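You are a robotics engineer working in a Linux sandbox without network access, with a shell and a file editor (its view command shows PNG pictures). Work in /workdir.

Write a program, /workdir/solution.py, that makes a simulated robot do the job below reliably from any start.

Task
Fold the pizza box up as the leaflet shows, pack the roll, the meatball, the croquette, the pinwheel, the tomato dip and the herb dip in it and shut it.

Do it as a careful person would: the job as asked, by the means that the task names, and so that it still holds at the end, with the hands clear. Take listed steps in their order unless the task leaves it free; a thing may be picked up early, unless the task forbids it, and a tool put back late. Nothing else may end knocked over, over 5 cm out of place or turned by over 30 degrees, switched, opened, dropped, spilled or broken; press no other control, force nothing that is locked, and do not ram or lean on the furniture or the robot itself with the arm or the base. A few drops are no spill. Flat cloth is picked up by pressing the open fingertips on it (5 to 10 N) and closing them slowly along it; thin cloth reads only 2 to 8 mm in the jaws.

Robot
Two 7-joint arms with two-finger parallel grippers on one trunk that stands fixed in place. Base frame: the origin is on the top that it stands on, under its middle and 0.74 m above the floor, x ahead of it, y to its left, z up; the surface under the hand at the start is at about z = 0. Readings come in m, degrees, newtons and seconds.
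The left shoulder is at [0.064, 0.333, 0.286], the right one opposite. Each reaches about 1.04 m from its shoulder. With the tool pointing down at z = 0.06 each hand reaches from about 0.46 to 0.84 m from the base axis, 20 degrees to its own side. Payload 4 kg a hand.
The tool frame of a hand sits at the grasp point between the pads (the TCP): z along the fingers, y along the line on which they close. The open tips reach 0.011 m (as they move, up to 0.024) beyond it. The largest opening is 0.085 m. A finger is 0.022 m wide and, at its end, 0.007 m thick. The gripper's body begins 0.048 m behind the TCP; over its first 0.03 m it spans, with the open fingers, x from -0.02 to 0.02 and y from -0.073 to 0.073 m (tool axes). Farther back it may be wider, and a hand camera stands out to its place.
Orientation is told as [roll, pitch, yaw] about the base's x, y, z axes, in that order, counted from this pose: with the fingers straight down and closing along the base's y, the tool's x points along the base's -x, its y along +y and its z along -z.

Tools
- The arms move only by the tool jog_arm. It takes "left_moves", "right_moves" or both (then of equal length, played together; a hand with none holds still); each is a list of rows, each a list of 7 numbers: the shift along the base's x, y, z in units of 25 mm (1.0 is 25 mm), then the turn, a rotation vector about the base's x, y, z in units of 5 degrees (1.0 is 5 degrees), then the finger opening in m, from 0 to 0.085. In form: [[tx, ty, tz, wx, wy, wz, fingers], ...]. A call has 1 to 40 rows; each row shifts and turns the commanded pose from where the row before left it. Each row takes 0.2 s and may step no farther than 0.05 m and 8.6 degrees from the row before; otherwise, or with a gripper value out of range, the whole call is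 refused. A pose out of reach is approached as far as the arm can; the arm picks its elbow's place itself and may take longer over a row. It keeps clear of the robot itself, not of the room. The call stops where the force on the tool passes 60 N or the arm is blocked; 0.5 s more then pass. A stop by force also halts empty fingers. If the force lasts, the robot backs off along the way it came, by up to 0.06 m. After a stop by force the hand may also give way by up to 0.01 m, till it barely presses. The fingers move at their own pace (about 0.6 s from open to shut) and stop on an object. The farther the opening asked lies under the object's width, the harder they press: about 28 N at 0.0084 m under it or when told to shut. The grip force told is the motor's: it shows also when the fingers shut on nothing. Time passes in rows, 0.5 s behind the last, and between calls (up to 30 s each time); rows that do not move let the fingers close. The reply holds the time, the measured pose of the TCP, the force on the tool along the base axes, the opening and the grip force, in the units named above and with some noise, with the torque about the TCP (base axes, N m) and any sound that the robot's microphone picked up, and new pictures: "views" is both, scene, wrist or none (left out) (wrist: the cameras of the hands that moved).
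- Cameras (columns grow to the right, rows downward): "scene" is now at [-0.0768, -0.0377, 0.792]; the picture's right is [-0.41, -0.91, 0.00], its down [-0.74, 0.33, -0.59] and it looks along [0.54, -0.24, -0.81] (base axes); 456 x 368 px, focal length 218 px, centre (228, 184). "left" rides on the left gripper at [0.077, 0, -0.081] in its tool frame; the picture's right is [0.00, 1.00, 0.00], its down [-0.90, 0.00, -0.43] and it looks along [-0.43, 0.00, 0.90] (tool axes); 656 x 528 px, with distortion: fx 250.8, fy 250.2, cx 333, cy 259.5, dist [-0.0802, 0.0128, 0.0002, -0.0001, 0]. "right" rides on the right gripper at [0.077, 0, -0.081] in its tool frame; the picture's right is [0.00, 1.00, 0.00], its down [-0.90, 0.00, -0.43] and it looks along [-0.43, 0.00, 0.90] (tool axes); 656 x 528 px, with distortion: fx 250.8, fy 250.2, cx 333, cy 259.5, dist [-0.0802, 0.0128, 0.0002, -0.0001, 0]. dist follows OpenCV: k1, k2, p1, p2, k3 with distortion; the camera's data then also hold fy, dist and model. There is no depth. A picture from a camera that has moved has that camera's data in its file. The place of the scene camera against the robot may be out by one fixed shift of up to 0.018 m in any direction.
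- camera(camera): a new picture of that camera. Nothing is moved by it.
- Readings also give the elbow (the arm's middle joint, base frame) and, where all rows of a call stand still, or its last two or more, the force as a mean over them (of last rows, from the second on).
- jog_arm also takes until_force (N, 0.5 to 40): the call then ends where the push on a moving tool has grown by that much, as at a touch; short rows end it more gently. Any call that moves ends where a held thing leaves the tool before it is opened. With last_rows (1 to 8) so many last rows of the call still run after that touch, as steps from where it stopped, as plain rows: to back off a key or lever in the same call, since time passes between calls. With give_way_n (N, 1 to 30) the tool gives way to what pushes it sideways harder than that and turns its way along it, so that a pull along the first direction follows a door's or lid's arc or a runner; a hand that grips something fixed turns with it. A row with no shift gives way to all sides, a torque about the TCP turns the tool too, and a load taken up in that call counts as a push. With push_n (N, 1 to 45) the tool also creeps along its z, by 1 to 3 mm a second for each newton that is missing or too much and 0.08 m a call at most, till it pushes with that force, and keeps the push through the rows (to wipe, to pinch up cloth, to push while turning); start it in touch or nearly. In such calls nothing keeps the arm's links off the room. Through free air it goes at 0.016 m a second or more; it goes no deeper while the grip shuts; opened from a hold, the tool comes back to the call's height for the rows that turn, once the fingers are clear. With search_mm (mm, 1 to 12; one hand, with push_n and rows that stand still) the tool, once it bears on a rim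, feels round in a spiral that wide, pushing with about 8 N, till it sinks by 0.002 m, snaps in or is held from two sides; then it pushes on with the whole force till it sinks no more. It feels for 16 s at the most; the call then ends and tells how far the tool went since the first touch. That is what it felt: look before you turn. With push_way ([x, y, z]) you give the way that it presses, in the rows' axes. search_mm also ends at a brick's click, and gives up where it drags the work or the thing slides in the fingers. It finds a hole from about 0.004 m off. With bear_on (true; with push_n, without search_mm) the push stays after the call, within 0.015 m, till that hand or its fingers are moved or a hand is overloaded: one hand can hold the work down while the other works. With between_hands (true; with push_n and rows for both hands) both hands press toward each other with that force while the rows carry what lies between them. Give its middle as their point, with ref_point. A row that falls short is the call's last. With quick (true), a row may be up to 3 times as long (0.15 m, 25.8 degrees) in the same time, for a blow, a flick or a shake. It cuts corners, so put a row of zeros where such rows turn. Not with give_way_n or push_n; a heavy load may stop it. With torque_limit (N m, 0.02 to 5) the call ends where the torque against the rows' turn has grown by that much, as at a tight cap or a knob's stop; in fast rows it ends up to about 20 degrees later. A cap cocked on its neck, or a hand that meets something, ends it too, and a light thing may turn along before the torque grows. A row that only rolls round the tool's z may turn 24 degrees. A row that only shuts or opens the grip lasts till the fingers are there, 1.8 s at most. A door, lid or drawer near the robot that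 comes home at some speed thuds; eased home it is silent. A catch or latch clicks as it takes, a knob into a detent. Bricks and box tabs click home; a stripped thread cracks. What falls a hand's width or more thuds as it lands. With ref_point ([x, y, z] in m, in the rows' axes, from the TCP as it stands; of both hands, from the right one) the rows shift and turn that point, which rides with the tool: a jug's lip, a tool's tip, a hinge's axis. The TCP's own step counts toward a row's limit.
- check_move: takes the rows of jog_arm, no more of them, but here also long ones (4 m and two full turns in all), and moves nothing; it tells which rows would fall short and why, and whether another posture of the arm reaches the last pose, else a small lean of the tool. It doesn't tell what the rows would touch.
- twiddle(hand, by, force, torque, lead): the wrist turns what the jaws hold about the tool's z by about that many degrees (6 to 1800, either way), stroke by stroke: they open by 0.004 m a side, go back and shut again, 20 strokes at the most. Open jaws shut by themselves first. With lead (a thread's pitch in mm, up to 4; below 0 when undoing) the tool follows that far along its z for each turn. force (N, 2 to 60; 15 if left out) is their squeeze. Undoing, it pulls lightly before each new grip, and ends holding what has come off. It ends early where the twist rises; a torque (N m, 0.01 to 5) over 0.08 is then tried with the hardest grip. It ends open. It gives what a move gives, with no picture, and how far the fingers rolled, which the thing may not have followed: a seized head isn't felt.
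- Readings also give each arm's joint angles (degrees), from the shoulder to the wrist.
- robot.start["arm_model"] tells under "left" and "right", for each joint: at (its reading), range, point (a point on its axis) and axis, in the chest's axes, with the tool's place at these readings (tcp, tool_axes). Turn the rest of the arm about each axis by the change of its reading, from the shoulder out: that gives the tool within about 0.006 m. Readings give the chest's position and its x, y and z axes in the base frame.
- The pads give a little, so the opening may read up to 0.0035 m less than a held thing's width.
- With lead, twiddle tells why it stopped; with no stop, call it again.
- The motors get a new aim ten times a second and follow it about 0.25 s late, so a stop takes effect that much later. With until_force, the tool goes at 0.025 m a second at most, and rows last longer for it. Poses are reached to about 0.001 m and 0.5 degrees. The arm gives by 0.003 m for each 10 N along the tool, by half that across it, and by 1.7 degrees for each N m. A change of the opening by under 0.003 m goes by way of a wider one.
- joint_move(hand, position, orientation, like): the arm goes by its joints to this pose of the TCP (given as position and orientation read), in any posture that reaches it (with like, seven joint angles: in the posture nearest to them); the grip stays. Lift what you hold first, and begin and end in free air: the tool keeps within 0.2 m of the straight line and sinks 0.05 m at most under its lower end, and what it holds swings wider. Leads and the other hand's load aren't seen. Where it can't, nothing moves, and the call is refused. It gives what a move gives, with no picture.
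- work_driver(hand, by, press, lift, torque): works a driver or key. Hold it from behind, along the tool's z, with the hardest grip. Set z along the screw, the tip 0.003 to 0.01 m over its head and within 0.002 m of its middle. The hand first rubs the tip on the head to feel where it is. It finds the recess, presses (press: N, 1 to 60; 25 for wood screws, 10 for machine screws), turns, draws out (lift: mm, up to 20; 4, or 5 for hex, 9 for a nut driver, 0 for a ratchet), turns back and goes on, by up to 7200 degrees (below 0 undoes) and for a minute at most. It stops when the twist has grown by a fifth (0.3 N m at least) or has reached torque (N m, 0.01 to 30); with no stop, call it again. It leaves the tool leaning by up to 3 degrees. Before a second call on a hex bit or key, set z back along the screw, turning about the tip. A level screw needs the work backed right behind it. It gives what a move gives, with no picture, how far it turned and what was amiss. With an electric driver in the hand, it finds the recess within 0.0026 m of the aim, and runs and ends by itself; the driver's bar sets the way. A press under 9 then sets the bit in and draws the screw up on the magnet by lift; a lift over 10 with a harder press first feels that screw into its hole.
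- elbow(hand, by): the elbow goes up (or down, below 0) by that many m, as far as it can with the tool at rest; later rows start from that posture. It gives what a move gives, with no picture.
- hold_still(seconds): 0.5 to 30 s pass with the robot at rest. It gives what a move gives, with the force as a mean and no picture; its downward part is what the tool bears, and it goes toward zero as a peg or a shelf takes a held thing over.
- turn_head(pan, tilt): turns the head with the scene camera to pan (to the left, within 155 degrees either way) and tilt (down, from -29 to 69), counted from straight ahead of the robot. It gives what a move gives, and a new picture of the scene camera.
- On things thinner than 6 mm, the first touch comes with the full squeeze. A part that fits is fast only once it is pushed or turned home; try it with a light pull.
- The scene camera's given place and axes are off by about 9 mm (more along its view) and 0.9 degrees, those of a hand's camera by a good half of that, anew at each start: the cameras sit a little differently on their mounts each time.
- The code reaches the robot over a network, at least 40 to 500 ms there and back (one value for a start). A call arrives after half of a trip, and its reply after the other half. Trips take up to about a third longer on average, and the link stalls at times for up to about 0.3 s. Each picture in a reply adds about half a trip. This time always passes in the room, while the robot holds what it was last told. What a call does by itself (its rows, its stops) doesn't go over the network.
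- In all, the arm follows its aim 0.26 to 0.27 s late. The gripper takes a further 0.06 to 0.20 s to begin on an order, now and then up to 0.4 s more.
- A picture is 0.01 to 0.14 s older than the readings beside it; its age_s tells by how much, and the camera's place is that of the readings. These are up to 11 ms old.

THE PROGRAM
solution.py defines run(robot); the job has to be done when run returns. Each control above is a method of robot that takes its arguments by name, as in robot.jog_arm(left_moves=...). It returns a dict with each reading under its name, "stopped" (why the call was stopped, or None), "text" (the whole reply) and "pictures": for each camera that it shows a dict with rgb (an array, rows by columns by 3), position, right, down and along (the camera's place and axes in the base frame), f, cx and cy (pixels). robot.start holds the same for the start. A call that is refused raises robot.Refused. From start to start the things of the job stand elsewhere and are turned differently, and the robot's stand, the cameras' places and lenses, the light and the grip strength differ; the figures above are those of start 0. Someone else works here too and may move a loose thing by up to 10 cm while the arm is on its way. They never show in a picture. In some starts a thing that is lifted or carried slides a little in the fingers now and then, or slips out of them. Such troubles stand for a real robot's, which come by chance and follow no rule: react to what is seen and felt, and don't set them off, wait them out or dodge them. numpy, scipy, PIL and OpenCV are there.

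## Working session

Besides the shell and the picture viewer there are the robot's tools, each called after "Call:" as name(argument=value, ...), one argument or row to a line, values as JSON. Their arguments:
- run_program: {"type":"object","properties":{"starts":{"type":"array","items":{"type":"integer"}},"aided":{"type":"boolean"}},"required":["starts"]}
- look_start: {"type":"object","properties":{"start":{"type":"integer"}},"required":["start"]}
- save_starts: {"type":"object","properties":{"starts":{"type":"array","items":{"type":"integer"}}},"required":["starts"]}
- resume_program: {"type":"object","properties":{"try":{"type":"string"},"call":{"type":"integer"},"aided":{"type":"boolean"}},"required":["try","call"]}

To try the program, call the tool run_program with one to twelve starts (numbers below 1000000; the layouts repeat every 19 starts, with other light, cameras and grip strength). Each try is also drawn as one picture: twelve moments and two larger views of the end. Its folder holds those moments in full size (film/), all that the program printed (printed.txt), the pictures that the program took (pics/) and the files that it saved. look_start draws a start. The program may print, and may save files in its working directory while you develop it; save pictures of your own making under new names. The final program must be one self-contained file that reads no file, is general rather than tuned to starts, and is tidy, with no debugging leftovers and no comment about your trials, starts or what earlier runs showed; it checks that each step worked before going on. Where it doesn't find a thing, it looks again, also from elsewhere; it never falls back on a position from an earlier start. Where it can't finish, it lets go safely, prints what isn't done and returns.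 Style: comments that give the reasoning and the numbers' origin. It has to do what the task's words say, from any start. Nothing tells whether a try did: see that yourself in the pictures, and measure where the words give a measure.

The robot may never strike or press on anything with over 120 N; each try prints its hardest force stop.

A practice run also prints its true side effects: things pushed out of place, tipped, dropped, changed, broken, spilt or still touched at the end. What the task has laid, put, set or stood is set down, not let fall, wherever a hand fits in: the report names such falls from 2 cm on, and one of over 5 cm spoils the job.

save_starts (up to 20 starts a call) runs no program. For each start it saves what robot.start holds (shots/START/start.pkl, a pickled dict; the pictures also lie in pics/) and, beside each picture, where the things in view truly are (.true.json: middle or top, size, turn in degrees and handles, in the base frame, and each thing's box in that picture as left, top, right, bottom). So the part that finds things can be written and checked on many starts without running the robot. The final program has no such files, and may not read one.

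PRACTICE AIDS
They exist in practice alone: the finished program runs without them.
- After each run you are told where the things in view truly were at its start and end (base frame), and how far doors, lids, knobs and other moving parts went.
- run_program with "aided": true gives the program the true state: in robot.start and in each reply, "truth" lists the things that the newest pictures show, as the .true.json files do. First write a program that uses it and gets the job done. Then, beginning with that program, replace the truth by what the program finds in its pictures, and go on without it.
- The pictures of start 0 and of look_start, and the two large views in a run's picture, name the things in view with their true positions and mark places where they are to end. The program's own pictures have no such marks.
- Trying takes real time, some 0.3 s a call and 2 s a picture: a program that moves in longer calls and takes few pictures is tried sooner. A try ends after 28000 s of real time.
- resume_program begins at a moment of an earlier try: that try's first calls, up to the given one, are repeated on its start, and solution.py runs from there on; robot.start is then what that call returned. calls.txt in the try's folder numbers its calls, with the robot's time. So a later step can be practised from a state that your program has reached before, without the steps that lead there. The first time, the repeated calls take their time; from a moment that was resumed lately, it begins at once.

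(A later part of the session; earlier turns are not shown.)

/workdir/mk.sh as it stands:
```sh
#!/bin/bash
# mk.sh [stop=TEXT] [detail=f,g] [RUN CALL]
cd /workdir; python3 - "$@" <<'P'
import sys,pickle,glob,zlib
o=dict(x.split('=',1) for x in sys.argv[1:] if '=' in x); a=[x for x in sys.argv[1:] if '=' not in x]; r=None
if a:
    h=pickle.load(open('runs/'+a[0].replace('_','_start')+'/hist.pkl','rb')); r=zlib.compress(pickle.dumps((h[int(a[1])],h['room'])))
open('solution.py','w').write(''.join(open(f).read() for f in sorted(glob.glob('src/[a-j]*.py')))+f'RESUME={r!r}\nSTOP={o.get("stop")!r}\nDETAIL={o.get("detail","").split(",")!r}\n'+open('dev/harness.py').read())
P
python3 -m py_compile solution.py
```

```bash
cd /workdir && ./lg 086_108 715 | head -32; echo; ./lg 087_108 705 | head -12; sed -n 185,270p src/j_job.py; grep -n "def on_corner" -B12 -A32 src/g_steps.py
```

```text
L#723 (358,-108,133.4) met96/97 err[-0.8 0.8] -0.2
-#725 1624s tuck_wings H15 r[-84.3 30. 127.2] w85.2 F[1.9 1.2 0.9] 
L#733 (359,-108,133.5) met92/92 err[-0.4 0.7] -0.6 BW=91(91) L=39(38)
-#735 1644s clamp l[117.4 3.1 100.2] w0.1 F[3.3 -0.5 -0.2] r[-70.3 10.4 113.] w85.2 F[-3. 0.6 0.5] 
-#739 1647s clamp l[116.9 2.4 100.3] w0.1 F[4. -1.2 -0.1] r[-69.4 9.7 113.] w85.2 F[-4.4 2. 0.3] 
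-#743 1651s clamp l[103.6 1.3 99.2] w0.1 F[8. 0.1 -0.6] r[-54.7 9.5 113.8] w86.8 F[-5.7 0.3 0.] 
 [2.4 -5.9] 1.9 BW=91 L=36 LW=83 RW=98
-#747 1654s clamp l[101.1 1.1 99.] w0.1 F[7.4 -0.1 0.8] r[-53. 9.3 114.] w86.8 F[-6.5 0.1 0.] 
 [-0.1 -5.9] 2.0 BW=91 L=36 LW=94 RW=98
-#751 1658s clamp l[99.9 -8.5 89.8] w0.1 F[3.3 0.4 0.2] r[-52.2 0.3 102.7] w85.1 F[-3.8 -0.5 1.1] 
 [-1.7 -7.9] 1.8 BW=91 L=44 LW=99 RW=98
-#755 1662s clamp l[100.2 -16.7 79.2] w0.1 F[5.1 -0.1 1.4] r[-51.6 -5.9 91.] w85.1 F[-5. -0.3 0.1] 
-#759 1665s clamp l[100.9 -16.6 79.] w0.1 F[3.6 -0.7 0.] r[-52.4 -6.4 90.8] w85.1 F[-3.4 0.1 0.5] 
-#763 1669s clamp l[101. -23.7 69.] w0.1 F[3.5 0.8 0.7] r[-54.1 -10.1 79.9] w85.1 F[-4.2 -0.3 1.] 
-#767 1673s clamp l[101.2 -26.9 60.1] w0.1 F[2.9 1.2 -0.5] r[-54.7 -13.1 70.] w85.1 F[-3.5 -0.2 1.6] 
 [-2.5 -10.3] 0.5 BW=91 L=63 LW=95 RW=91
-#771 1676s clamp l[101.7 -31.2 52.5] w0.1 F[2.6 1.1 0.2] r[-56. -14.7 62.] w85.1 F[-3.2 -0. 2.1] 
 [-3.1 -11.4] -0.1 BW=91 L=68 LW=94 RW=88
-#775 1680s clamp l[112.1 -31.3 52.4] w0.1 F[0.3 -0.3 -0.2] r[-63.6 -14.2 61.3] w85.1 F[1.3 0.2 2.3] 
 [-3.2 -11.5] -0.0 BW=91 L=68 LW=88 RW=88
L#784 (369,-102,133.4) met98/98/98/98 err[0. 0.6] -0.0 BW=91(91) L=69(68) LBE=81(90) LW=81(88) RBE=85 RW=108(88)
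== tuck in the wings at call 784
L#788 (369,-102,133.4) met96/96 err[-0.1 0.3] -0.1 RW=108(88)
-#790 1709s shut_lid l[-0.8 -34.7 121.2] w0.1 F[2.8 -22.4 4.4] 
-#791 1711s shut_lid l[0.1 -42.5 96.6] w0.1 F[0.2 -11. 6.] 
-#792 1713s shut_lid l[-0.4 -45.4 79.6] w0.1 F[2.4 -6.3 6.8] 
-#793 1715s shut_lid l[-0.6 -46.7 73.] w0.1 F[1.8 -5.5 9.5] 
-#794 1717s shut_lid l[0.7 -46.6 57.6] w0.1 F[2.5 -3.9 3.9] 
-#795 1718s shut_lid l[0.6 -47.2 46.8] w0.1 F[1.4 -4.3 4.6] 
-#796 1720s shut_lid l[0.9 -44.7 37.2] w0.1 F[0.6 -0.5 3.1] 
-#797 1725s shut_lid l[8.3 -50.2 57.3] w0.1 F[-0.7 -5. -26.9] 
-#798 1729s lower l[1.6 -46.2 43.7] w0.1 F[0.4 -0.8 -7.3] 

L#712 (358,-109,133.5) met94/95 err[-1.3 1.5] -0.0 FW=89(89) WT=85(88) IW=94(91) BW=43 F=96(98) LS=89(91) LFE=89 LBE=91 LW=50 RS=89(91) RFE=89 RBE=94(92) RW=46
L#722 (358,-108,133.4) met97/97 err[-0.8 0.5] -0.2
-#724 1622s tuck_wings H16 r[-82.6 29.6 128.4] w85.0 F[1.2 0.9 1.5] 
-#725 1625s tuck_wings H16 r[-84. 10.8 111.8] w85.0 F[0.5 1.9 1.2] 
L#732 (359,-108,133.5) met91/91 err[-0.5 0.3] -0.3 BW=90(91) L=39(38)
-#734 1642s clamp l[117. 2.3 99.3] w0.1 F[2.3 -0.6 -1.] r[-70.3 10.6 113.5] w85.0 F[-2.6 0.9 1.8] 
-#738 1645s clamp l[116.5 2. 99.6] w0.1 F[3.6 0. -1.2] r[-68.7 10.5 113.3] w85.0 F[-3.5 0.8 2.3] 
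-#742 1649s clamp l[103. 1.5 100.3] w0.1 F[8.7 -1.9 1.] r[-55.2 9.5 114.3] w86.9 F[-7.8 2.2 0.5] 
 [4.2 -9.8] 8.4 BW=90 L=33 LW=75 RW=99
-#746 1652s clamp l[102.5 1.3 99.8] w0.1 F[10.3 -1.1 0.9] r[-54.7 9.5 114.1] w86.9 F[-10.3 0.9 0.8] 
 [3.7 -9.8] 8.1 BW=90 L=33 LW=79 RW=0
-#750 1656s clamp l[102.4 1.2 99.6] w0.1 F[12.4 -2. 0.8] r[-53.9 9.6 114.] w86.4 F[-11. 2.4 2.] 
        arms.move(hand, shifted(arms.told[hand], -45 * arms.told[hand].R[:, 2]))
        self.finish(step, hand, **{"back wall": 25})

    def fold_flap(self, step):
        arms = self.arms
        hand, route, _ = self.begin(step, 30)
        tip_over, squeeze = map(self.placed, route.legs)
        arms.move(hand, tip_over[1])
        arms.trace(hand, tip_over[2:] + squeeze, pace=6, rest=5)
        layers = arms.measured(hand).w / CARD
        arms.grip(hand, 75)
        arms.move(hand, shifted(arms.told[hand], -60 * arms.told[hand].R[:, 2]))
        self.finish(step, hand)
        if not 1.4 < layers < 3.2:
            raise Failed("the jaws did not fold the flap flat")

    def fold_wings(self, step):
        hand, route, (other,) = self.take_up(step)
        legs = {hand: route.legs[0], OTHER[hand]: other}
        for hand in HANDS:
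            self.rise(hand)
        for hand, leg in legs.items():
            self.approach(hand, self.box.pose(*leg[0]))
            self.holder = hand
        self.look()
        self.arms.trace_both({hand: self.placed(leg) for hand, leg in legs.items()}, pace=7)
        push = min(abs(self.arms.force(hand) @ self.box.R[:, 0]) for hand in HANDS)
        self.arms.trace_both({hand: self.placed(leg[::-1]) for hand, leg in legs.items()}, pace=7)
        self.box = self.box.folded(step.folds)
        for hand in HANDS:
            self.rise(hand)
        self.look(step.folds, doubt=10)
        # The cameras see a wing nearly edge-on, so it is judged by feel: folded square, it pushes back with about 14.
        if push < 4:
            raise Failed("a hand missed its wing")

    def packing(self, name, place=None, box=None):
        return packing_step(name, *self.slots[name], self.usable_grips(name, place, box))

    def pack(self, step):
        name = step.subject
        hand, route, _ = self.take_up(self.packing(name))
        self.rise(OTHER[hand])
        self.make_way(OTHER[hand], swept(hand, self.placed(route.legs[0])))
        self.pick_up(name, hand, route.grip)
        self.carry(self.box.pose(*route.legs[0][0]))
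        self.look()
        self.set_down(self.box.pose(*route.legs[0][0]))
        self.packed.append(name)

    def tuck_wings(self, step):
        arms = self.arms
        hand, route, (holding, squeeze) = self.begin(step, 16)
        other, over = OTHER[hand], self.placed(route.legs[0])
        arms.move(hand, over[0])
        arms.trace(hand, over, pace=6)
        # The lid no longer pushes the box along, so the holding hand can go to the other wing.
        arms.move(other, *self.placed(holding[1:]))
        self.box = self.box.folded({"back wall": 90, "lid": 40})
        beside = shifted(squeeze[0], np.sign(squeeze[0].tip) * X * 25)
        arms.travel(other, self.placed([beside]), HOVER, [self.box.balls()])
        self.look()
        arms.move(other, self.box.pose(*squeeze[0]))
        self.clamp({hand: self.placed(route.legs[1]), other: self.placed(squeeze)})
        self.rise(other)
        self.finish(step, hand, 12, lid=55, **dict.fromkeys(WINGS, 42))

    def clamp(self, legs):
        """Both hands squeeze the wings along their legs. They are told farther in by as much as the arms give."""
        arms, across, extra = self.arms, self.box.R[:, 0], np.zeros(2)
        for poses in list(zip(*legs.values()))[1:-1]:
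            for _ in range(6):
                aims = {hand: [shifted(pose, by * across)] for hand, pose, by in zip(legs, poses, extra)}
                arms.trace_both(aims, rest=3)
                short = np.array([pose.tip - arms.measured(hand).tip for hand, pose in zip(legs, poses)]) @ across
                if min(abs(arms.force(hand) @ across) for hand in HANDS) > 15:
                    # Both fingers bear on the creases, so the wings can go no farther.
                    break
                extra = np.clip(extra + .8 * short, -20, 20)
                if np.abs(short).max() < 1.5:
                    break
            if max(arms.force(hand)[2] for hand in HANDS) > 20:
                arms.trace_both({hand: leg[:1] for hand, leg in legs.items()})
                raise Failed("a wing came down on the wall")
        arms.trace_both({hand: leg[-1:] for hand, leg in legs.items()})

195-    routes = [Route([hook(frame, camera, 180, 140, 35, 85), hook(frame, camera, 178, 90, 35, 85)]
196-                    + [jaw(camera, *point) for point in tip_over], [jaw(camera, *point) for point in squeeze])
197-              for camera in (90, 270)]
198-    return [[back_wall], [Step("fold the flap", "fold_flap", routes, helps, {"back wall": 43, "lid": 10, "flap": 96})]]
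199-
200-
201-def on_wing(side, camera, slope, out, reach=100, deep=30):
202-    """Shut fingers beside the raised lid. They overlap its crease, so they fold the wing no farther than square."""
203-    v, z = on_lid(slope, reach)
204-    return pusher(BLANK.child((93.5 * side, v), 90 - 90 * side), camera, out - deep * sind(8), z - deep, 8)
205-
206-
207:def on_corner(side, camera, slope, reach, out, drop=0):
208-    """Open fingers, one behind the lid and one beside a wing.
209-
210-    That one reaches 28 past the lid. It meets the wing's edge, since on its slanting face it would wedge the box away.
211-    """
212-    v, z = on_lid(slope, reach, 1.5)
213-    tilt = turn(vec(0, cosd(38), -sind(38)), 19 * side)
214-    across = tilt @ X * side * OPEN
215-    tip = vec(side * (93.5 + out) - across[0], v, z - drop) + across / 2 + tilt @ Y * 11
216-    return Pose(tip, tilt @ down(camera), OPEN)
217-
218-
219-def wings_step():
220-    """Both hands fold at once, so that their pushes cancel. The lid rests at a slope of about 50 by then."""
221-    squeezes = [[on_wing(side, camera, *point) for point in ((49, 60), (49, 35), (50, 5), (52, -9))]
222-                for side in (1, -1) for camera in (0, 180)]
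223-    return Step("fold in the wings", "fold_wings", [Route(leg) for leg in squeezes], [squeezes],
224-                dict.fromkeys(WINGS, 48), 110)
225-
226-
227-def closing_steps():
228-    # The wings spring out past the walls, so both hands keep them pressed in while the lid comes down.
229-    # Points are (slope, reach, out, drop); at a slope of 180 the lid is shut.
230-    over = [(38, 150, 28, 10), (45, 143, 28, 16), (60, 143, 28, 18), (75, 143, 28, 20), (90, 120, 28), (105, 114, 28),
231-            (120, 108, 28), (130, 106, 28)]
232-    # They grip the wings well under the lid, so they move back along it or they would drag the box forward.
233-    # The open finger goes 3 past square, which makes up for the give of both hands.
234-    clamp = [(130, 106, 28), (130, 106, 13), (130, 106, -3), (138, 104, -3), (145, 102, -2), (151, 100, -1),
235-             (157, 98, 0), (162, 97, 1), (162, 97, 9)]
236-    routes = [Route([on_corner(side, camera, *point) for point in over],
237-                    [on_corner(side, camera, *point) for point in clamp])
238-              for side in (1, -1) for camera in (90, 270)]
239-    # The other hand first bears on the front wall, and then swings out from under the lid about its wrist.
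```

```bash
cd /workdir && ./mk.sh && ls -la solution.py
```

```text
-rw-r--r-- 1 agent agent 128772 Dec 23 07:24 solution.py
```

Call:
run_program(
  starts=[310,313,314,305,308,309,312,315],
  aided=true,
)

```text
start 310: the program ran to its end; ended at 1946 s after 922 calls; force stops 0; side effects: none; picture: runs/088_start310/film.png
truly, at the start (base frame, m): pizza box middle [0.219, -0.276, 0.002], turned 76.0 degrees; roll middle [0.165, -0.533, 0.019], turned 124.0 degrees; pizza box inside top [0.218, -0.276, 0.003], turned 76.0 degrees; meatball middle [0.11, -0.579, 0.019], turned 124.0 degrees; croquette middle [0.216, -0.595, 0.017], turned 124.0 degrees; pinwheel middle [0.16, -0.64, 0.014], turned 124.0 degrees; tomato dip middle [0.365, -0.117, 0.015], turned 67.0 degrees; herb dip middle [0.15, -0.023, 0.015], turned -91.0 degrees; pizza box leaflet middle [-0.08, -0.638, 0.133], turned 96.0 degrees; baking tray middle [0.163, -0.587, 0.006], turned -141.0 degrees; pizza box right front ear middle [0.343, -0.188, 0.002], turned to 0.0 degrees (shut 90.0, open 0.0); pin wheel middle [0.3, 0.11, 0.006], turned -79.0 degrees
truly, at the end (base frame, m): pizza box middle [0.348, -0.039, 0.002], turned -174.0 degrees; pizza box inside top [0.348, -0.041, 0.003], turned -174.0 degrees; pizza box lid flap middle [0.341, 0.023, 0.04], turned to 97.7 degrees (shut 90.0, open 0.0); pizza box wall top middle [0.339, 0.034, 0.041], turned to 94.6 degrees (shut 90.0, open 0.0); pizza box lid middle [0.348, -0.047, 0.049], turned to 87.9 degrees (shut 90.0, open 0.0); pizza box inner wall middle [0.34, 0.03, 0.021], turned to 84.3 degrees (shut 90.0, open 0.0); pizza box front wall middle [0.339, 0.037, 0.022], turned to 89.3 degrees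 (shut 90.0, open 0.0); pizza box left lid wing middle [0.44, -0.032, 0.034], turned to 87.1 degrees (shut 90.0, open 0.0); pizza box right lid wing middle [0.256, -0.053, 0.034], turned to 87.2 degrees (shut 90.0, open 0.0); pizza box left side middle [0.444, -0.028, 0.022], turned to 89.8 degrees (shut 90.0, open 0.0); pizza box right side middle [0.252, -0.05, 0.022], turned to 89.9 degrees (shut 90.0, open 0.0); pizza box back wall middle [0.356, -0.117, 0.022], turned to 86.2 degrees (shut 90.0, open 0.0); pin wheel middle [0.3, 0.11, 0.006], turned -79.0 degrees; pin wheel middle [0.21, 0.11, 0.006], turned -57.0 degrees; pin wheel middle [0.3, 0.2, 0.006], turned -90.0 degrees; pin wheel middle [0.21, 0.2, 0.006], turned -68.0 degrees
truly, parts that move: pizza box right front ear turns from 90 (shut) to 0 (open) degrees: 0 at the start, -77.7 to 171 on the way, 89.5 at the end; pizza box left front ear turns from 90 (shut) to 0 (open) degrees: 0 at the start, -73.4 to 171.9 on the way, 89.5 at the end; pizza box inner wall turns from 90 (shut) to 0 (open) degrees: 0 at the start, -1.4 to 109.1 on the way, 84.3 at the end; pizza box wall top turns from 90 (shut) to 0 (open) degrees: -0 at the start, -0 to 98.9 on the way, 94.6 at the end; pizza box front wall turns from 90 (shut) to 0 (open) degrees: -0 at the start, -0.1 to 90.8 on the way, 89.3 at the end; pizza box left side turns from 90 (shut) to 0 (open) degrees: 0 at the start, 0 to 159.4 on the way, 89.8 at the end; pizza box right side turns from 90 (shut) to 0 (open) degrees: 0 at the start, -0.1 to 160.4 on the way, 89.9 at the end; pizza box right back ear turns from 90 (shut) to 0 (open) degrees: 0 at the start, -77.6 to 172 on the way, 90.9 at the end
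Trying again: a move was stopped: stopped in row 34 (left hand): the held thing left the tool; the commanded pose is now the measured one
Trying again: the lid is blocked
Trying again: the lid is blocked
Trying again: the lid is blocked

start 313: the program ran to its end; ended at 1642 s after 798 calls; force stops 0; side effects: none; picture: runs/088_start313/film.png
truly, at the start (base frame, m): pizza box middle [0.255, -0.318, 0.002], turned 62.0 degrees; roll middle [0.244, -0.571, 0.019], turned 54.0 degrees; pizza box inside top [0.254, -0.318, 0.003], turned 62.0 degrees; meatball middle [0.182, -0.534, 0.019], turned 54.0 degrees; croquette middle [0.204, -0.64, 0.017], turned 54.0 degrees; pinwheel middle [0.142, -0.603, 0.014], turned 54.0 degrees; tomato dip middle [0.289, -0.106, 0.015], turned -108.0 degrees; herb dip middle [0.277, -0.027, 0.015], turned -110.0 degrees; pizza box leaflet middle [-0.071, -0.641, 0.133], turned 98.0 degrees; pin wheel middle [0.3, 0.11, 0.006], turned -79.0 degrees; pin wheel middle [0.21, 0.11, 0.006], turned -57.0 degrees; pin wheel middle [0.3, 0.2, 0.006], turned -90.0 degrees; pizza box right side middle [0.311, -0.216, 0.002], turned to 0.0 degrees (shut 90.0, open 0.0); pizza box right back ear middle [0.226, -0.17, 0.002], turned to 0.0 degrees (shut 90.0, open 0.0); pizza box right front ear middle [0.397, -0.262, 0.002], turned to 0.0 degrees (shut 90.0, open 0.0); baking tray middle [0.193, -0.587, 0.006], turned 149.0 degrees
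truly, at the end (base frame, m): pizza box inside top [0.362, -0.047, 0.003], turned 158.0 degrees; pizza box wall top middle [0.39, 0.023, 0.042], turned to 88.6 degrees (shut 90.0, open 0.0); pizza box lid middle [0.361, -0.05, 0.038], turned to 92.2 degrees (shut 90.0, open 0.0); pizza box inner wall middle [0.389, 0.019, 0.022], turned to 90.4 degrees (shut 90.0, open 0.0); pizza box front wall middle [0.391, 0.026, 0.022], turned to 89.2 degrees (shut 90.0, open 0.0); pizza box lid flap middle [0.386, 0.013, 0.019], turned to 98.2 degrees (shut 90.0, open 0.0); pizza box left lid wing middle [0.447, -0.083, 0.023], turned to 87.2 degrees (shut 90.0, open 0.0); pizza box left side middle [0.452, -0.082, 0.022], turned to 89.7 degrees (shut 90.0, open 0.0); pizza box right side middle [0.273, -0.009, 0.022], turned to 90.2 degrees (shut 90.0, open 0.0); pizza box back wall middle [0.333, -0.116, 0.022], turned to 90.6 degrees (shut 90.0, open 0.0); pin wheel middle [0.3, 0.11, 0.006], turned -79.0 degrees; pin wheel middle [0.21, 0.11, 0.006], turned -57.0 degrees; pin wheel middle [0.3, 0.2, 0.006], turned -90.0 degrees; pin wheel middle [0.21, 0.2, 0.006], turned -68.0 degrees; pin wheel middle [0.12, 0.11, 0.006], turned -35.0 degrees; pin wheel middle [0.12, 0.2, 0.006], turned -46.0 degrees
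truly, parts that move: pizza box right side turns from 90 (shut) to 0 (open) degrees: 0 at the start, 0 to 160.6 on the way, 90.2 at the end; pizza box right back ear turns from 90 (shut) to 0 (open) degrees: 0 at the start, -78.3 to 171.5 on the way, 90.3 at the end; pizza box right front ear turns from 90 (shut) to 0 (open) degrees: 0 at the start, -78.3 to 172 on the way, 89.5 at the end; pizza box wall top turns from 90 (shut) to 0 (open) degrees: -0 at the start, -0 to 98.8 on the way, 88.6 at the end; pizza box front wall turns from 90 (shut) to 0 (open) degrees: -0 at the start, -0.1 to 90.7 on the way, 89.2 at the end; pizza box inner wall turns from 90 (shut) to 0 (open) degrees: 0 at the start, -1.5 to 108.6 on the way, 90.4 at the end; pizza box left front ear turns from 90 (shut) to 0 (open) degrees: 0 at the start, -75.9 to 171.6 on the way, 89.5 at the end; pizza box left side turns from 90 (shut) to 0 (open) degrees: 0 at the start, 0 to 160 on the way, 89.7 at the end
Trying again: the tomato dip is not between the fingers

start 314: the program ran to its end; ended at 1624 s after 806 calls; force stops 0; side effects: none; picture: runs/088_start314/film.png
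truly, at the start (base frame, m): pizza box middle [0.219, -0.289, 0.002], turned 84.0 degrees; roll middle [0.189, -0.584, 0.019], turned -90.0 degrees; pizza box inside top [0.218, -0.288, 0.003], turned 84.0 degrees; meatball middle [0.26, -0.577, 0.019], turned -90.0 degrees; croquette middle [0.181, -0.504, 0.017], turned -90.0 degrees; pinwheel middle [0.253, -0.498, 0.014], turned -90.0 degrees; tomato dip middle [0.302, -0.101, 0.015], turned -126.0 degrees; herb dip middle [0.119, -0.096, 0.015], turned 20.0 degrees; pizza box right front ear middle [0.329, -0.183, 0.002], turned to 0.0 degrees (shut 90.0, open 0.0); pin wheel middle [0.25, 0.11, 0.006], turned -79.0 degrees; pizza box leaflet middle [-0.044, -0.639, 0.133], turned 102.0 degrees; pizza box right side middle [0.232, -0.173, 0.002], turned to 0.0 degrees (shut 90.0, open 0.0); baking tray middle [0.221, -0.541, 0.006], turned 5.0 degrees; pin wheel middle [0.16, 0.11, 0.006], turned -57.0 degrees; pin wheel middle [0.25, 0.2, 0.006], turned -90.0 degrees; pizza box right back ear middle [0.136, -0.163, 0.002], turned to 0.0 degrees (shut 90.0, open 0.0)
truly, at the end (base frame, m): pizza box inside top [0.304, -0.043, 0.003], turned 176.0 degrees; pizza box wall top middle [0.309, 0.033, 0.041], turned to 92.9 degrees (shut 90.0, open 0.0); pizza box lid middle [0.304, -0.045, 0.038], turned to 92.2 degrees (shut 90.0, open 0.0); pizza box inner wall middle [0.309, 0.029, 0.022], turned to 86.1 degrees (shut 90.0, open 0.0); pizza box front wall middle [0.309, 0.036, 0.022], turned to 89.3 degrees (shut 90.0, open 0.0); pizza box lid flap middle [0.309, 0.023, 0.019], turned to 97.7 degrees (shut 90.0, open 0.0); pizza box left lid wing middle [0.397, -0.05, 0.023], turned to 87.2 degrees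 (shut 90.0, open 0.0); pizza box right lid wing middle [0.212, -0.037, 0.023], turned to 87.2 degrees (shut 90.0, open 0.0); pizza box left side middle [0.401, -0.047, 0.022], turned to 89.6 degrees (shut 90.0, open 0.0); pizza box right side middle [0.208, -0.034, 0.022], turned to 89.6 degrees (shut 90.0, open 0.0); pizza box back wall middle [0.299, -0.117, 0.022], turned to 90.5 degrees (shut 90.0, open 0.0); pin wheel middle [0.25, 0.11, 0.006], turned -79.0 degrees; pin wheel middle [0.16, 0.11, 0.006], turned -57.0 degrees; pin wheel middle [0.25, 0.2, 0.006], turned -90.0 degrees; pin wheel middle [0.16, 0.2, 0.006], turned -68.0 degrees; pin wheel middle [0.07, 0.11, 0.006], turned -35.0 degrees
truly, parts that move: pizza box right front ear turns from 90 (shut) to 0 (open) degrees: 0 at the start, -76.8 to 170.7 on the way, 89.5 at the end; pizza box right side turns from 90 (shut) to 0 (open) degrees: 0 at the start, 0 to 160.2 on the way, 89.6 at the end; pizza box right back ear turns from 90 (shut) to 0 (open) degrees: 0 at the start, -76.8 to 171.4 on the way, 90.1 at the end; pizza box left front ear turns from 90 (shut) to 0 (open) degrees: 0 at the start, -76.7 to 172 on the way, 89.5 at the end; pizza box wall top turns from 90 (shut) to 0 (open) degrees: -0 at the start, -0 to 98.6 on the way, 92.9 at the end; pizza box inner wall turns from 90 (shut) to 0 (open) degrees: 0 at the start, -1.4 to 108.6 on the way, 86.1 at the end; pizza box front wall turns from 90 (shut) to 0 (open) degrees: -0 at the start, -0.1 to 90.7 on the way, 89.3 at the end; pizza box left side turns from 90 (shut) to 0 (open) degrees: 0 at the start, 0 to 160.2 on the way, 89.6 at the end

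start 305: the program ran to its end; ended at 1724 s after 808 calls; force stops 0; side effects: none; picture: runs/088_start305/film.png
truly, at the start (base frame, m): pizza box middle [0.264, -0.312, 0.002], turned 75.0 degrees; roll middle [0.336, -0.582, 0.019], turned 101.0 degrees; pizza box inside top [0.263, -0.312, 0.003], turned 75.0 degrees; meatball middle [0.267, -0.601, 0.019], turned 101.0 degrees; croquette middle [0.358, -0.658, 0.017], turned 101.0 degrees; pinwheel middle [0.289, -0.678, 0.014], turned 101.0 degrees; tomato dip middle [0.368, -0.029, 0.015], turned 97.0 degrees; herb dip middle [0.261, -0.094, 0.015], turned -43.0 degrees; pizza box leaflet middle [0.043, -0.694, 0.133], turned 102.0 degrees; baking tray middle [0.312, -0.63, 0.006], turned -164.0 degrees; pin wheel middle [0.3, 0.11, 0.006], turned -79.0 degrees; pizza box right front ear middle [0.389, -0.225, 0.002], turned to 0.0 degrees (shut 90.0, open 0.0)
truly, at the end (base frame, m): pizza box inside top [0.347, -0.041, 0.003], turned 165.0 degrees; pizza box wall top middle [0.367, 0.031, 0.042], turned to 89.4 degrees (shut 90.0, open 0.0); pizza box lid middle [0.347, -0.044, 0.038], turned to 92.2 degrees (shut 90.0, open 0.0); pizza box inner wall middle [0.366, 0.028, 0.022], turned to 89.6 degrees (shut 90.0, open 0.0); pizza box front wall middle [0.368, 0.035, 0.022], turned to 89.2 degrees (shut 90.0, open 0.0); pizza box lid flap middle [0.365, 0.022, 0.019], turned to 97.9 degrees (shut 90.0, open 0.0); pizza box left lid wing middle [0.437, -0.067, 0.023], turned to 87.3 degrees (shut 90.0, open 0.0); pizza box right lid wing middle [0.258, -0.017, 0.023], turned to 87.2 degrees (shut 90.0, open 0.0); pizza box left side middle [0.441, -0.065, 0.022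], turned to 90.4 degrees (shut 90.0, open 0.0); pizza box right side middle [0.255, -0.014, 0.022], turned to 89.9 degrees (shut 90.0, open 0.0); pizza box back wall middle [0.328, -0.113, 0.022], turned to 90.6 degrees (shut 90.0, open 0.0); pin wheel middle [0.3, 0.11, 0.006], turned -79.0 degrees; pin wheel middle [0.21, 0.11, 0.006], turned -57.0 degrees; pin wheel middle [0.3, 0.2, 0.006], turned -90.0 degrees; pin wheel middle [0.21, 0.2, 0.006], turned -68.0 degrees; pin wheel middle [0.12, 0.11, 0.006], turned -35.0 degrees
truly, parts that move: pizza box right front ear turns from 90 (shut) to 0 (open) degrees: 0 at the start, -77.1 to 172 on the way, 89.5 at the end; pizza box left front ear turns from 90 (shut) to 0 (open) degrees: 0 at the start, -78.9 to 172 on the way, 89.5 at the end; pizza box front wall turns from 90 (shut) to 0 (open) degrees: -0 at the start, -0 to 90.9 on the way, 89.2 at the end; pizza box wall top turns from 90 (shut) to 0 (open) degrees: -0 at the start, -0 to 99.2 on the way, 89.4 at the end; pizza box inner wall turns from 90 (shut) to 0 (open) degrees: 0 at the start, -1.4 to 102 on the way, 89.6 at the end; pizza box left side turns from 90 (shut) to 0 (open) degrees: 0 at the start, 0 to 161 on the way, 90.4 at the end; pizza box right side turns from 90 (shut) to 0 (open) degrees: 0 at the start, 0 to 160.2 on the way, 89.9 at the end; pizza box right back ear turns from 90 (shut) to 0 (open) degrees: 0 at the start, -77 to 172 on the way, 91.5 at the end

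start 308: the program ran to its end; ended at 1480 s after 713 calls; force stops 1, the hardest at 60 N; side effects: dd wheel4 was pushed out of place; dd wheel5 was pushed out of place; docker leaflet was pushed out of place; picture: runs/088_start308/film.png
truly, at the start (base frame, m): pizza box middle [0.223, 0.418, 0.002], turned 75.0 degrees; roll middle [0.144, 0.697, 0.019], turned 161.0 degrees; pizza box inside top [0.221, 0.419, 0.003], turned 75.0 degrees; meatball middle [0.126, 0.627, 0.019], turned 161.0 degrees; croquette middle [0.221, 0.677, 0.017], turned 161.0 degrees; pinwheel middle [0.204, 0.607, 0.014], turned 161.0 degrees; tomato dip middle [0.025, 0.167, 0.015], turned 136.0 degrees; herb dip middle [0.288, 0.133, 0.015], turned 169.0 degrees; pin wheel middle [0.28, -0.01, 0.006], turned 145.0 degrees; pizza box right lid wing middle [0.067, 0.571, 0.002], turned to 0.0 degrees (shut 90.0, open 0.0); baking tray middle [0.174, 0.652, 0.006], turned -104.0 degrees; pin wheel middle [0.28, -0.1, 0.006], turned 134.0 degrees; pizza box right back ear middle [0.161, 0.556, 0.002], turned to 0.0 degrees (shut 90.0, open 0.0); pin wheel middle [0.19, -0.01, 0.006], turned 123.0 degrees; pin wheel middle [0.19, -0.1, 0.006], turned 112.0 degrees; dough docker leaflet middle [0.499, -0.26, 0.133], turned -90.0 degrees
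truly, at the end (base frame, m): pizza box middle [0.302, -0.102, 0.008], turned -22.0 degrees; roll middle [0.144, 0.697, 0.019], turned 161.0 degrees; pizza box inside top [0.303, -0.101, 0.009], turned -22.0 degrees; meatball middle [0.126, 0.627, 0.019], turned 161.0 degrees; croquette middle [0.221, 0.677, 0.017], turned 161.0 degrees; pinwheel middle [0.204, 0.607, 0.014], turned 161.0 degrees; tomato dip middle [0.308, -0.271, 0.015], turned -29.0 degrees; herb dip middle [0.29, -0.212, 0.015], turned -137.0 degrees; pizza box wall top middle [0.276, -0.167, 0.054], turned to 83.4 degrees (shut 90.0, open 0.0); pizza box front wall middle [0.274, -0.172, 0.034], turned to 89.3 degrees (shut 90.0, open 0.0); docker frame middle [0.2, -0.326, 0.103], turned -90.0 degrees; pizza box inner wall middle [0.276, -0.165, 0.034], turned to 95.5 degrees (shut 90.0, open 0.0); pin wheel middle [0.252, -0.182, 0.006], turned -155.0 degrees; pizza box right side middle [0.392, -0.137, 0.028], turned to 91.0 degrees (shut 90.0, open 0.0); dough docker leaflet middle [0.473, -0.384, 0.133], turned -73.0 degrees; pin wheel middle [0.166, -0.108, 0.006], turned 85.0 degrees
truly, parts that move: pizza box right lid wing turns from 90 (shut) to 0 (open) degrees: 0 at the start, 0 to 62.5 on the way, 28.9 at the end; pizza box right back ear turns from 90 (shut) to 0 (open) degrees: 0 at the start, -78.9 to 172 on the way, 90.9 at the end; pizza box lid turns from 90 (shut) to 0 (open) degrees: 0 at the start, -0.3 to 16.7 on the way, 8 at the end; pizza box wall top turns from 90 (shut) to 0 (open) degrees: -0 at the start, -0 to 99 on the way, 83.4 at the end; pizza box front wall turns from 90 (shut) to 0 (open) degrees: -0 at the start, -0.1 to 90.9 on the way, 89.3 at the end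; pizza box inner wall turns from 90 (shut) to 0 (open) degrees: 0 at the start, -1.4 to 108.7 on the way, 95.5 at the end; pizza box right front ear turns from 90 (shut) to 0 (open) degrees: 0 at the start, -78.9 to 172 on the way, 89.5 at the end; pizza box right side turns from 90 (shut) to 0 (open) degrees: 0 at the start, 0 to 160.9 on the way, 91 at the end
Trying again: a move was stopped: stopped in row 18 (right hand): the force on the tool passed its limit at 60 N (the readings are from after the stop); the commanded pose is now the measured one
Trying again: the box is not where it was
Trying again: the fingers came down on something

start 309: the program ran to its end; ended at 1606 s after 792 calls; force stops 0; side effects: none; picture: runs/088_start309/film.png
truly, at the start (base frame, m): pizza box middle [0.297, -0.373, 0.002], turned 78.0 degrees; roll middle [0.331, -0.676, 0.019], turned -38.0 degrees; pizza box inside top [0.295, -0.373, 0.003], turned 78.0 degrees; meatball middle [0.37, -0.615, 0.019], turned -38.0 degrees; croquette middle [0.264, -0.632, 0.017], turned -38.0 degrees; pinwheel middle [0.303, -0.571, 0.014], turned -38.0 degrees; tomato dip middle [0.349, -0.169, 0.015], turned 135.0 degrees; herb dip middle [0.191, -0.171, 0.015], turned -123.0 degrees; pizza box leaflet middle [-0.003, -0.683, 0.133], turned 80.0 degrees; pin wheel middle [0.3, 0.11, 0.006], turned -79.0 degrees; baking tray middle [0.317, -0.623, 0.006], turned 57.0 degrees; pizza box right side middle [0.32, -0.259, 0.002], turned to 0.0 degrees (shut 90.0, open 0.0); pin wheel middle [0.21, 0.11, 0.006], turned -57.0 degrees; pizza box right front ear middle [0.417, -0.279, 0.002], turned to 0.0 degrees (shut 90.0, open 0.0); pizza box right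 back ear middle [0.226, -0.24, 0.002], turned to 0.0 degrees (shut 90.0, open 0.0); pin wheel middle [0.3, 0.2, 0.006], turned -90.0 degrees
truly, at the end (base frame, m): pizza box inside top [0.34, -0.04, 0.003], turned 163.0 degrees; pizza box wall top middle [0.361, 0.032, 0.042], turned to 90.6 degrees (shut 90.0, open 0.0); pizza box lid middle [0.339, -0.043, 0.038], turned to 92.2 degrees (shut 90.0, open 0.0); pizza box inner wall middle [0.36, 0.028, 0.022], turned to 88.4 degrees (shut 90.0, open 0.0); pizza box front wall middle [0.362, 0.035, 0.022], turned to 89.3 degrees (shut 90.0, open 0.0); pizza box lid flap middle [0.358, 0.022, 0.019], turned to 98.5 degrees (shut 90.0, open 0.0); pizza box left lid wing middle [0.428, -0.068, 0.023], turned to 87.3 degrees (shut 90.0, open 0.0); pizza box left side middle [0.433, -0.067, 0.022], turned to 90.0 degrees (shut 90.0, open 0.0); pizza box right side middle [0.248, -0.011, 0.022], turned to 90.9 degrees (shut 90.0, open 0.0); pizza box back wall middle [0.318, -0.112, 0.022], turned to 90.6 degrees (shut 90.0, open 0.0); pin wheel middle [0.3, 0.11, 0.006], turned -79.0 degrees; pin wheel middle [0.21, 0.11, 0.006], turned -57.0 degrees; pin wheel middle [0.3, 0.2, 0.006], turned -90.0 degrees; pin wheel middle [0.21, 0.2, 0.006], turned -68.0 degrees; pin wheel middle [0.12, 0.11, 0.006], turned -35.0 degrees; wheel spacer middle [0.325, 0.29, 0.005], turned -90.0 degrees
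truly, parts that move: pizza box right side turns from 90 (shut) to 0 (open) degrees: 0 at the start, -0.1 to 161.2 on the way, 90.9 at the end; pizza box right front ear turns from 90 (shut) to 0 (open) degrees: 0 at the start, -78.9 to 172 on the way, 89.5 at the end; pizza box right back ear turns from 90 (shut) to 0 (open) degrees: 0 at the start, -78.9 to 172 on the way, 91.3 at the end; pizza box front wall turns from 90 (shut) to 0 (open) degrees: -0 at the start, -0.1 to 90.8 on the way, 89.3 at the end; pizza box wall top turns from 90 (shut) to 0 (open) degrees: -0 at the start, -0 to 99 on the way, 90.6 at the end; pizza box inner wall turns from 90 (shut) to 0 (open) degrees: -0 at the start, -1.4 to 109.6 on the way, 88.4 at the end; pizza box left side turns from 90 (shut) to 0 (open) degrees: 0 at the start, 0 to 160.6 on the way, 90 at the end; pizza box left front ear turns from 90 (shut) to 0 (open) degrees: 0 at the start, -78.4 to 172 on the way, 89.5 at the end

start 312: the program ran to its end; ended at 1699 s after 731 calls; force stops 0; side effects: none; picture: runs/088_start312/film.png
truly, at the start (base frame, m): pizza box middle [0.193, 0.066, 0.002], turned 74.0 degrees; roll middle [0.234, -0.247, 0.019], turned -4.0 degrees; pizza box inside top [0.191, 0.066, 0.003], turned 74.0 degrees; meatball middle [0.232, -0.175, 0.019], turned -4.0 degrees; croquette middle [0.154, -0.248, 0.017], turned -4.0 degrees; pinwheel middle [0.152, -0.176, 0.014], turned -4.0 degrees; tomato dip middle [0.186, 0.311, 0.015], turned 104.0 degrees; herb dip middle [0.231, 0.407, 0.015], turned 86.0 degrees; pizza box right front ear middle [0.319, 0.152, 0.002], turned to 0.0 degrees (shut 90.0, open 0.0); pizza box inner wall middle [0.331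, 0.027, 0.002], turned to -0.0 degrees (shut 90.0, open 0.0); pizza box right side middle [0.224, 0.178, 0.002], turned to 0.0 degrees (shut 90.0, open 0.0); pizza box wall top middle [0.309, 0.034, 0.002], turned to -0.0 degrees (shut 90.0, open 0.0); pizza box front wall middle [0.286, 0.04, 0.002], turned to -0.0 degrees (shut 90.0, open 0.0); pizza box left front ear middle [0.256, -0.073, 0.002], turned to 0.0 degrees (shut 90.0, open 0.0); baking tray middle [0.193, -0.212, 0.006], turned 91.0 degrees; pizza box right back ear middle [0.132, 0.204, 0.002], turned to 0.0 degrees (shut 90.0, open 0.0)
truly, at the end (base frame, m): pizza box middle [0.248, 0.041, 0.002], turned 8.0 degrees; roll middle [0.234, -0.247, 0.019], turned -4.0 degrees; pizza box inside top [0.248, 0.042, 0.003], turned 8.0 degrees; meatball middle [0.232, -0.175, 0.019], turned -4.0 degrees; croquette middle [0.154, -0.248, 0.017], turned -4.0 degrees; pinwheel middle [0.152, -0.176, 0.014], turned -4.0 degrees; tomato dip middle [0.244, 0.073, 0.018], turned -173.0 degrees; herb dip middle [0.155, 0.496, 0.015], turned -14.0 degrees; pizza box lid flap middle [0.222, 0.229, 0.142], turned to 98.5 degrees (shut 90.0, open 0.0); pizza box right lid wing middle [0.329, 0.202, 0.09], turned to 46.1 degrees (shut 90.0, open 0.0); pizza box lid middle [0.227, 0.194, 0.081], turned to 8.0 degrees (shut 90.0, open 0.0); pin wheel middle [0.203, 0.512, 0.006], turned -84.0 degrees; pizza box left lid wing middle [0.126, 0.174, 0.09], turned to 47.2 degrees (shut 90.0, open 0.0); baking tray middle [0.193, -0.212, 0.006], turned 91.0 degrees; pin wheel middle [0.2, 0.6, 0.006], turned -90.0 degrees; pizza box right back ear middle [0.311, 0.123, 0.021], turned to 90.8 degrees (shut 90.0, open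 0.0)
truly, parts that move: pizza box right front ear turns from 90 (shut) to 0 (open) degrees: 0 at the start, -75.7 to 172 on the way, 89.5 at the end; pizza box inner wall turns from 90 (shut) to 0 (open) degrees: -0 at the start, -0.1 to 108.1 on the way, 84 at the end; pizza box right side turns from 90 (shut) to 0 (open) degrees: 0 at the start, 0 to 159.9 on the way, 89.7 at the end; pizza box wall top turns from 90 (shut) to 0 (open) degrees: -0 at the start, -0 to 99 on the way, 94.9 at the end; pizza box front wall turns from 90 (shut) to 0 (open) degrees: -0 at the start, -0 to 91.5 on the way, 89.3 at the end; pizza box left front ear turns from 90 (shut) to 0 (open) degrees: 0 at the start, -77.8 to 171.1 on the way, 89.5 at the end; pizza box right back ear turns from 90 (shut) to 0 (open) degrees: 0 at the start, -75.7 to 171 on the way, 90.8 at the end; pizza box left side turns from 90 (shut) to 0 (open) degrees: 0 at the start, 0 to 160.6 on the way, 90.1 at the end
Trying again: a move was stopped: stopped in row 12 (left hand): the arm was blocked (arm near the other arm); the commanded pose is now the measured one
Trying again: a move was stopped: stopped in row 40 (left hand): the held thing left the tool; the commanded pose is now the measured one
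Trying again: the arms cannot do this where the box stands
Trying again: the arms cannot do this where the box stands

start 315: the program ran to its end; ended at 1510 s after 786 calls; force stops 0; side effects: none; picture: runs/088_start315/film.png
truly, at the start (base frame, m): pizza box middle [0.195, -0.081, 0.002], turned -107.0 degrees; roll middle [0.205, 0.095, 0.019], turned -23.0 degrees; pizza box inside top [0.197, -0.082, 0.003], turned -107.0 degrees; meatball middle [0.227, 0.164, 0.019], turned -23.0 degrees; croquette middle [0.129, 0.119, 0.017], turned -23.0 degrees; pinwheel middle [0.151, 0.188, 0.014], turned -23.0 degrees; tomato dip middle [0.204, -0.409, 0.015], turned 6.0 degrees; herb dip middle [0.278, -0.312, 0.015], turned -162.0 degrees; pizza box leaflet middle [0.494, 0.236, 0.133], turned -99.0 degrees; pizza box left lid wing middle [0.409, -0.034, 0.002], turned to 0.0 degrees (shut 90.0, open 0.0); pizza box left back ear middle [0.321, 0.002, 0.002], turned to 0.0 degrees (shut 90.0, open 0.0); pizza box lid middle [0.375, -0.136, 0.002], turned to 0.0 degrees (shut 90.0, open 0.0); pizza box right lid wing middle [0.347, -0.239, 0.002], turned to 0.0 degrees (shut 90.0, open 0.0); pizza box lid flap middle [0.459, -0.161, 0.002], turned to 0.0 degrees (shut 90.0, open 0.0); pin wheel middle [0.28, -0.51, 0.006], turned 145.0 degrees; pizza box left side middle [0.229, 0.03, 0.002], turned to 0.0 degrees (shut 90.0, open 0.0)
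truly, at the end (base frame, m): pizza box inside top [0.407, -0.133, 0.003], turned 149.0 degrees; pizza box wall top middle [0.446, -0.069, 0.042], turned to 83.6 degrees (shut 90.0, open 0.0); pizza box lid middle [0.405, -0.136, 0.038], turned to 92.1 degrees (shut 90.0, open 0.0); pizza box inner wall middle [0.444, -0.072, 0.023], turned to 95.3 degrees (shut 90.0, open 0.0); pizza box front wall middle [0.447, -0.066, 0.022], turned to 89.3 degrees (shut 90.0, open 0.0); pizza box lid flap middle [0.441, -0.077, 0.019], turned to 96.3 degrees (shut 90.0, open 0.0); pizza box right lid wing middle [0.327, -0.086, 0.023], turned to 87.2 degrees (shut 90.0, open 0.0); pizza box left lid wing middle [0.486, -0.182, 0.023], turned to 87.1 degrees (shut 90.0, open 0.0); pizza box right side middle [0.325, -0.082, 0.022], turned to 89.7 degrees (shut 90.0, open 0.0); pizza box left side middle [0.491, -0.182, 0.022], turned to 89.3 degrees (shut 90.0, open 0.0); pizza box back wall middle [0.368, -0.197, 0.022], turned to 90.6 degrees (shut 90.0, open 0.0); pizza box leaflet middle [0.497, 0.244, 0.133], turned -99.0 degrees; baking tray middle [0.178, 0.142, 0.006], turned 72.0 degrees; pin wheel middle [0.28, -0.51, 0.006], turned 145.0 degrees; pin wheel middle [0.28, -0.6, 0.006], turned 134.0 degrees
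truly, parts that move: pizza box left lid wing turns from 90 (shut) to 0 (open) degrees: 0 at the start, 0 to 96.2 on the way, 87.1 at the end; pizza box left back ear turns from 90 (shut) to 0 (open) degrees: 0 at the start, -77 to 170.2 on the way, 90 at the end; pizza box lid turns from 90 (shut) to 0 (open) degrees: 0 at the start, -0.2 to 92.1 on the way, 92.1 at the end; pizza box right lid wing turns from 90 (shut) to 0 (open) degrees: 0 at the start, 0 to 98.6 on the way, 87.2 at the end; pizza box lid flap turns from 90 (shut) to 0 (open) degrees: 0 at the start, 0 to 172 on the way, 96.3 at the end; pizza box left side turns from 90 (shut) to 0 (open) degrees: 0 at the start, 0 to 160.3 on the way, 89.3 at the end; pizza box back wall turns from 90 (shut) to 0 (open) degrees: -0 at the start, -0.2 to 90.6 on the way, 90.6 at the end; pizza box right back ear turns from 90 (shut) to 0 (open) degrees: 0 at the start, -75.1 to 170.9 on the way, 90 at the end
Trying again: a move was stopped: stopped in row 10 (right hand): the held thing left the tool; the commanded pose is now the measured one
```

```bash
cd /workdir && ./lg -s 088 | cut -c1-220; python t35.py 088 | cut -c1-200
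```

```text
## 088_start305: 30 marks; == press the lid shut at call 808
DONE
END 1723s cpu 123 mem 357
## 088_start308: 19 marks; == raise the back wall at call 655
FAILED spot herb dip
FAILED #677 fold the flap : a move was stopped: stopped in row 18 (right hand): the force on the tool passed its limit at 60 N (the readings are from after the stop); the commanded pose is now the mea
FAILED #693 moved : the box is not where it was
FAILED #705 cleared : the fingers came down on something
FAILED #712 cleared : the fingers came down on something
EXC Failed('the fingers came down on something') ['work:2261', 'g:2375', 'g:2374', 'clear_way:2180', 'pick_up:1800']
END 1480s cpu 173 mem 363
## 088_start309: 30 marks; == press the lid shut at call 792
DONE
END 1606s cpu 122 mem 354
## 088_start310: 29 marks; == tuck in the wings at call 860
FAILED #679 pack the herb dip : a move was stopped: stopped in row 34 (left hand): the held thing left the tool; the commanded pose is now the measured one
FAILED spot herb dip
FAILED spot herb dip
FAILED #873 press the lid shut : the lid is blocked
FAILED #889 press the lid shut : the lid is blocked
FAILED #906 press the lid shut : the lid is blocked
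FAILED #921 press the lid shut : the lid is blocked
EXC Failed('the lid is blocked') ['work:2265', 'g:2375', 'g:2374', 'do:2275', 'shut_lid:2151']
END 1946s cpu 132 mem 364
## 088_start312: 24 marks; == pack the tomato dip at call 682
FAILED #279 fold in the right back ear : a move was stopped: stopped in row 12 (left hand): the arm was blocked (arm near the other arm); the commanded pose is now the measured one
FAILED #690 pack the herb dip : a move was stopped: stopped in row 40 (left hand): the held thing left the tool; the commanded pose is now the measured one
FAILED spot herb dip
FAILED #725 pack the herb dip : the arms cannot do this where the box stands
FAILED #728 pack the herb dip : the arms cannot do this where the box stands
FAILED #731 pack the herb dip : the arms cannot do this where the box stands
EXC Failed('the arms cannot do this where the box stands') ['work:2265', 'g:2375', 'g:2374', 'do:2275', 'pack:2096', 'take_up:1899']
END 1694s cpu 149 mem 363
## 088_start313: 30 marks; == press the lid shut at call 798
FAILED #36 cleared : the tomato dip is not between the fingers
DONE
END 1641s cpu 167 mem 354
## 088_start314: 30 marks; == press the lid shut at call 806
DONE
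END 1623s cpu 127 mem 360
## 088_start315: 30 marks; == press the lid shut at call 786
FAILED #604 pack the tomato dip : a move was stopped: stopped in row 10 (right hand): the held thing left the tool; the commanded pose is now the measured one
DONE
END 1510s cpu 123 mem 361
088_start305 corner r -1 du -5 dv -9 rot(corner side forward) -1.2 Fz max 3 Fu max 8 ['46', '47'] ['err[-0.1  0.2] -0.2'] [' L=39(39)']
088_start309 corner r -1 du -2 dv -11 rot(corner side forward) 1.0 Fz max 4 Fu max 9 ['47', '47'] ['err[-0.2 -0.2] -0.1'] [' L=40(38)']
088_start310 corner r -1 du -6 dv -4 rot(corner side forward) 8.0 Fz max 11 Fu max 11 ['41'] ['err[-1.3 -0. ] -0.2'] [' L=39(38)']
088_start313 corner r -1 du -4 dv -9 rot(corner side forward) -0.8 Fz max 4 Fu max 7 ['46', '47'] ['err[-1.4 -0.1] 0.0'] [' L=39(39)']
088_start314 corner r -1 du -5 dv -5 rot(corner side forward) 8.0 Fz max 12 Fu max 11 ['40'] ['err[-0.6  0.3] -0.2'] [' L=37(38)']
088_start315 corner r -1 du -5 dv -9 rot(corner side forward) 3.4 Fz max 4 Fu max 8 ['46', '47'] ['err[0.  0.3] 0.1'] [' L=38(38)']
```

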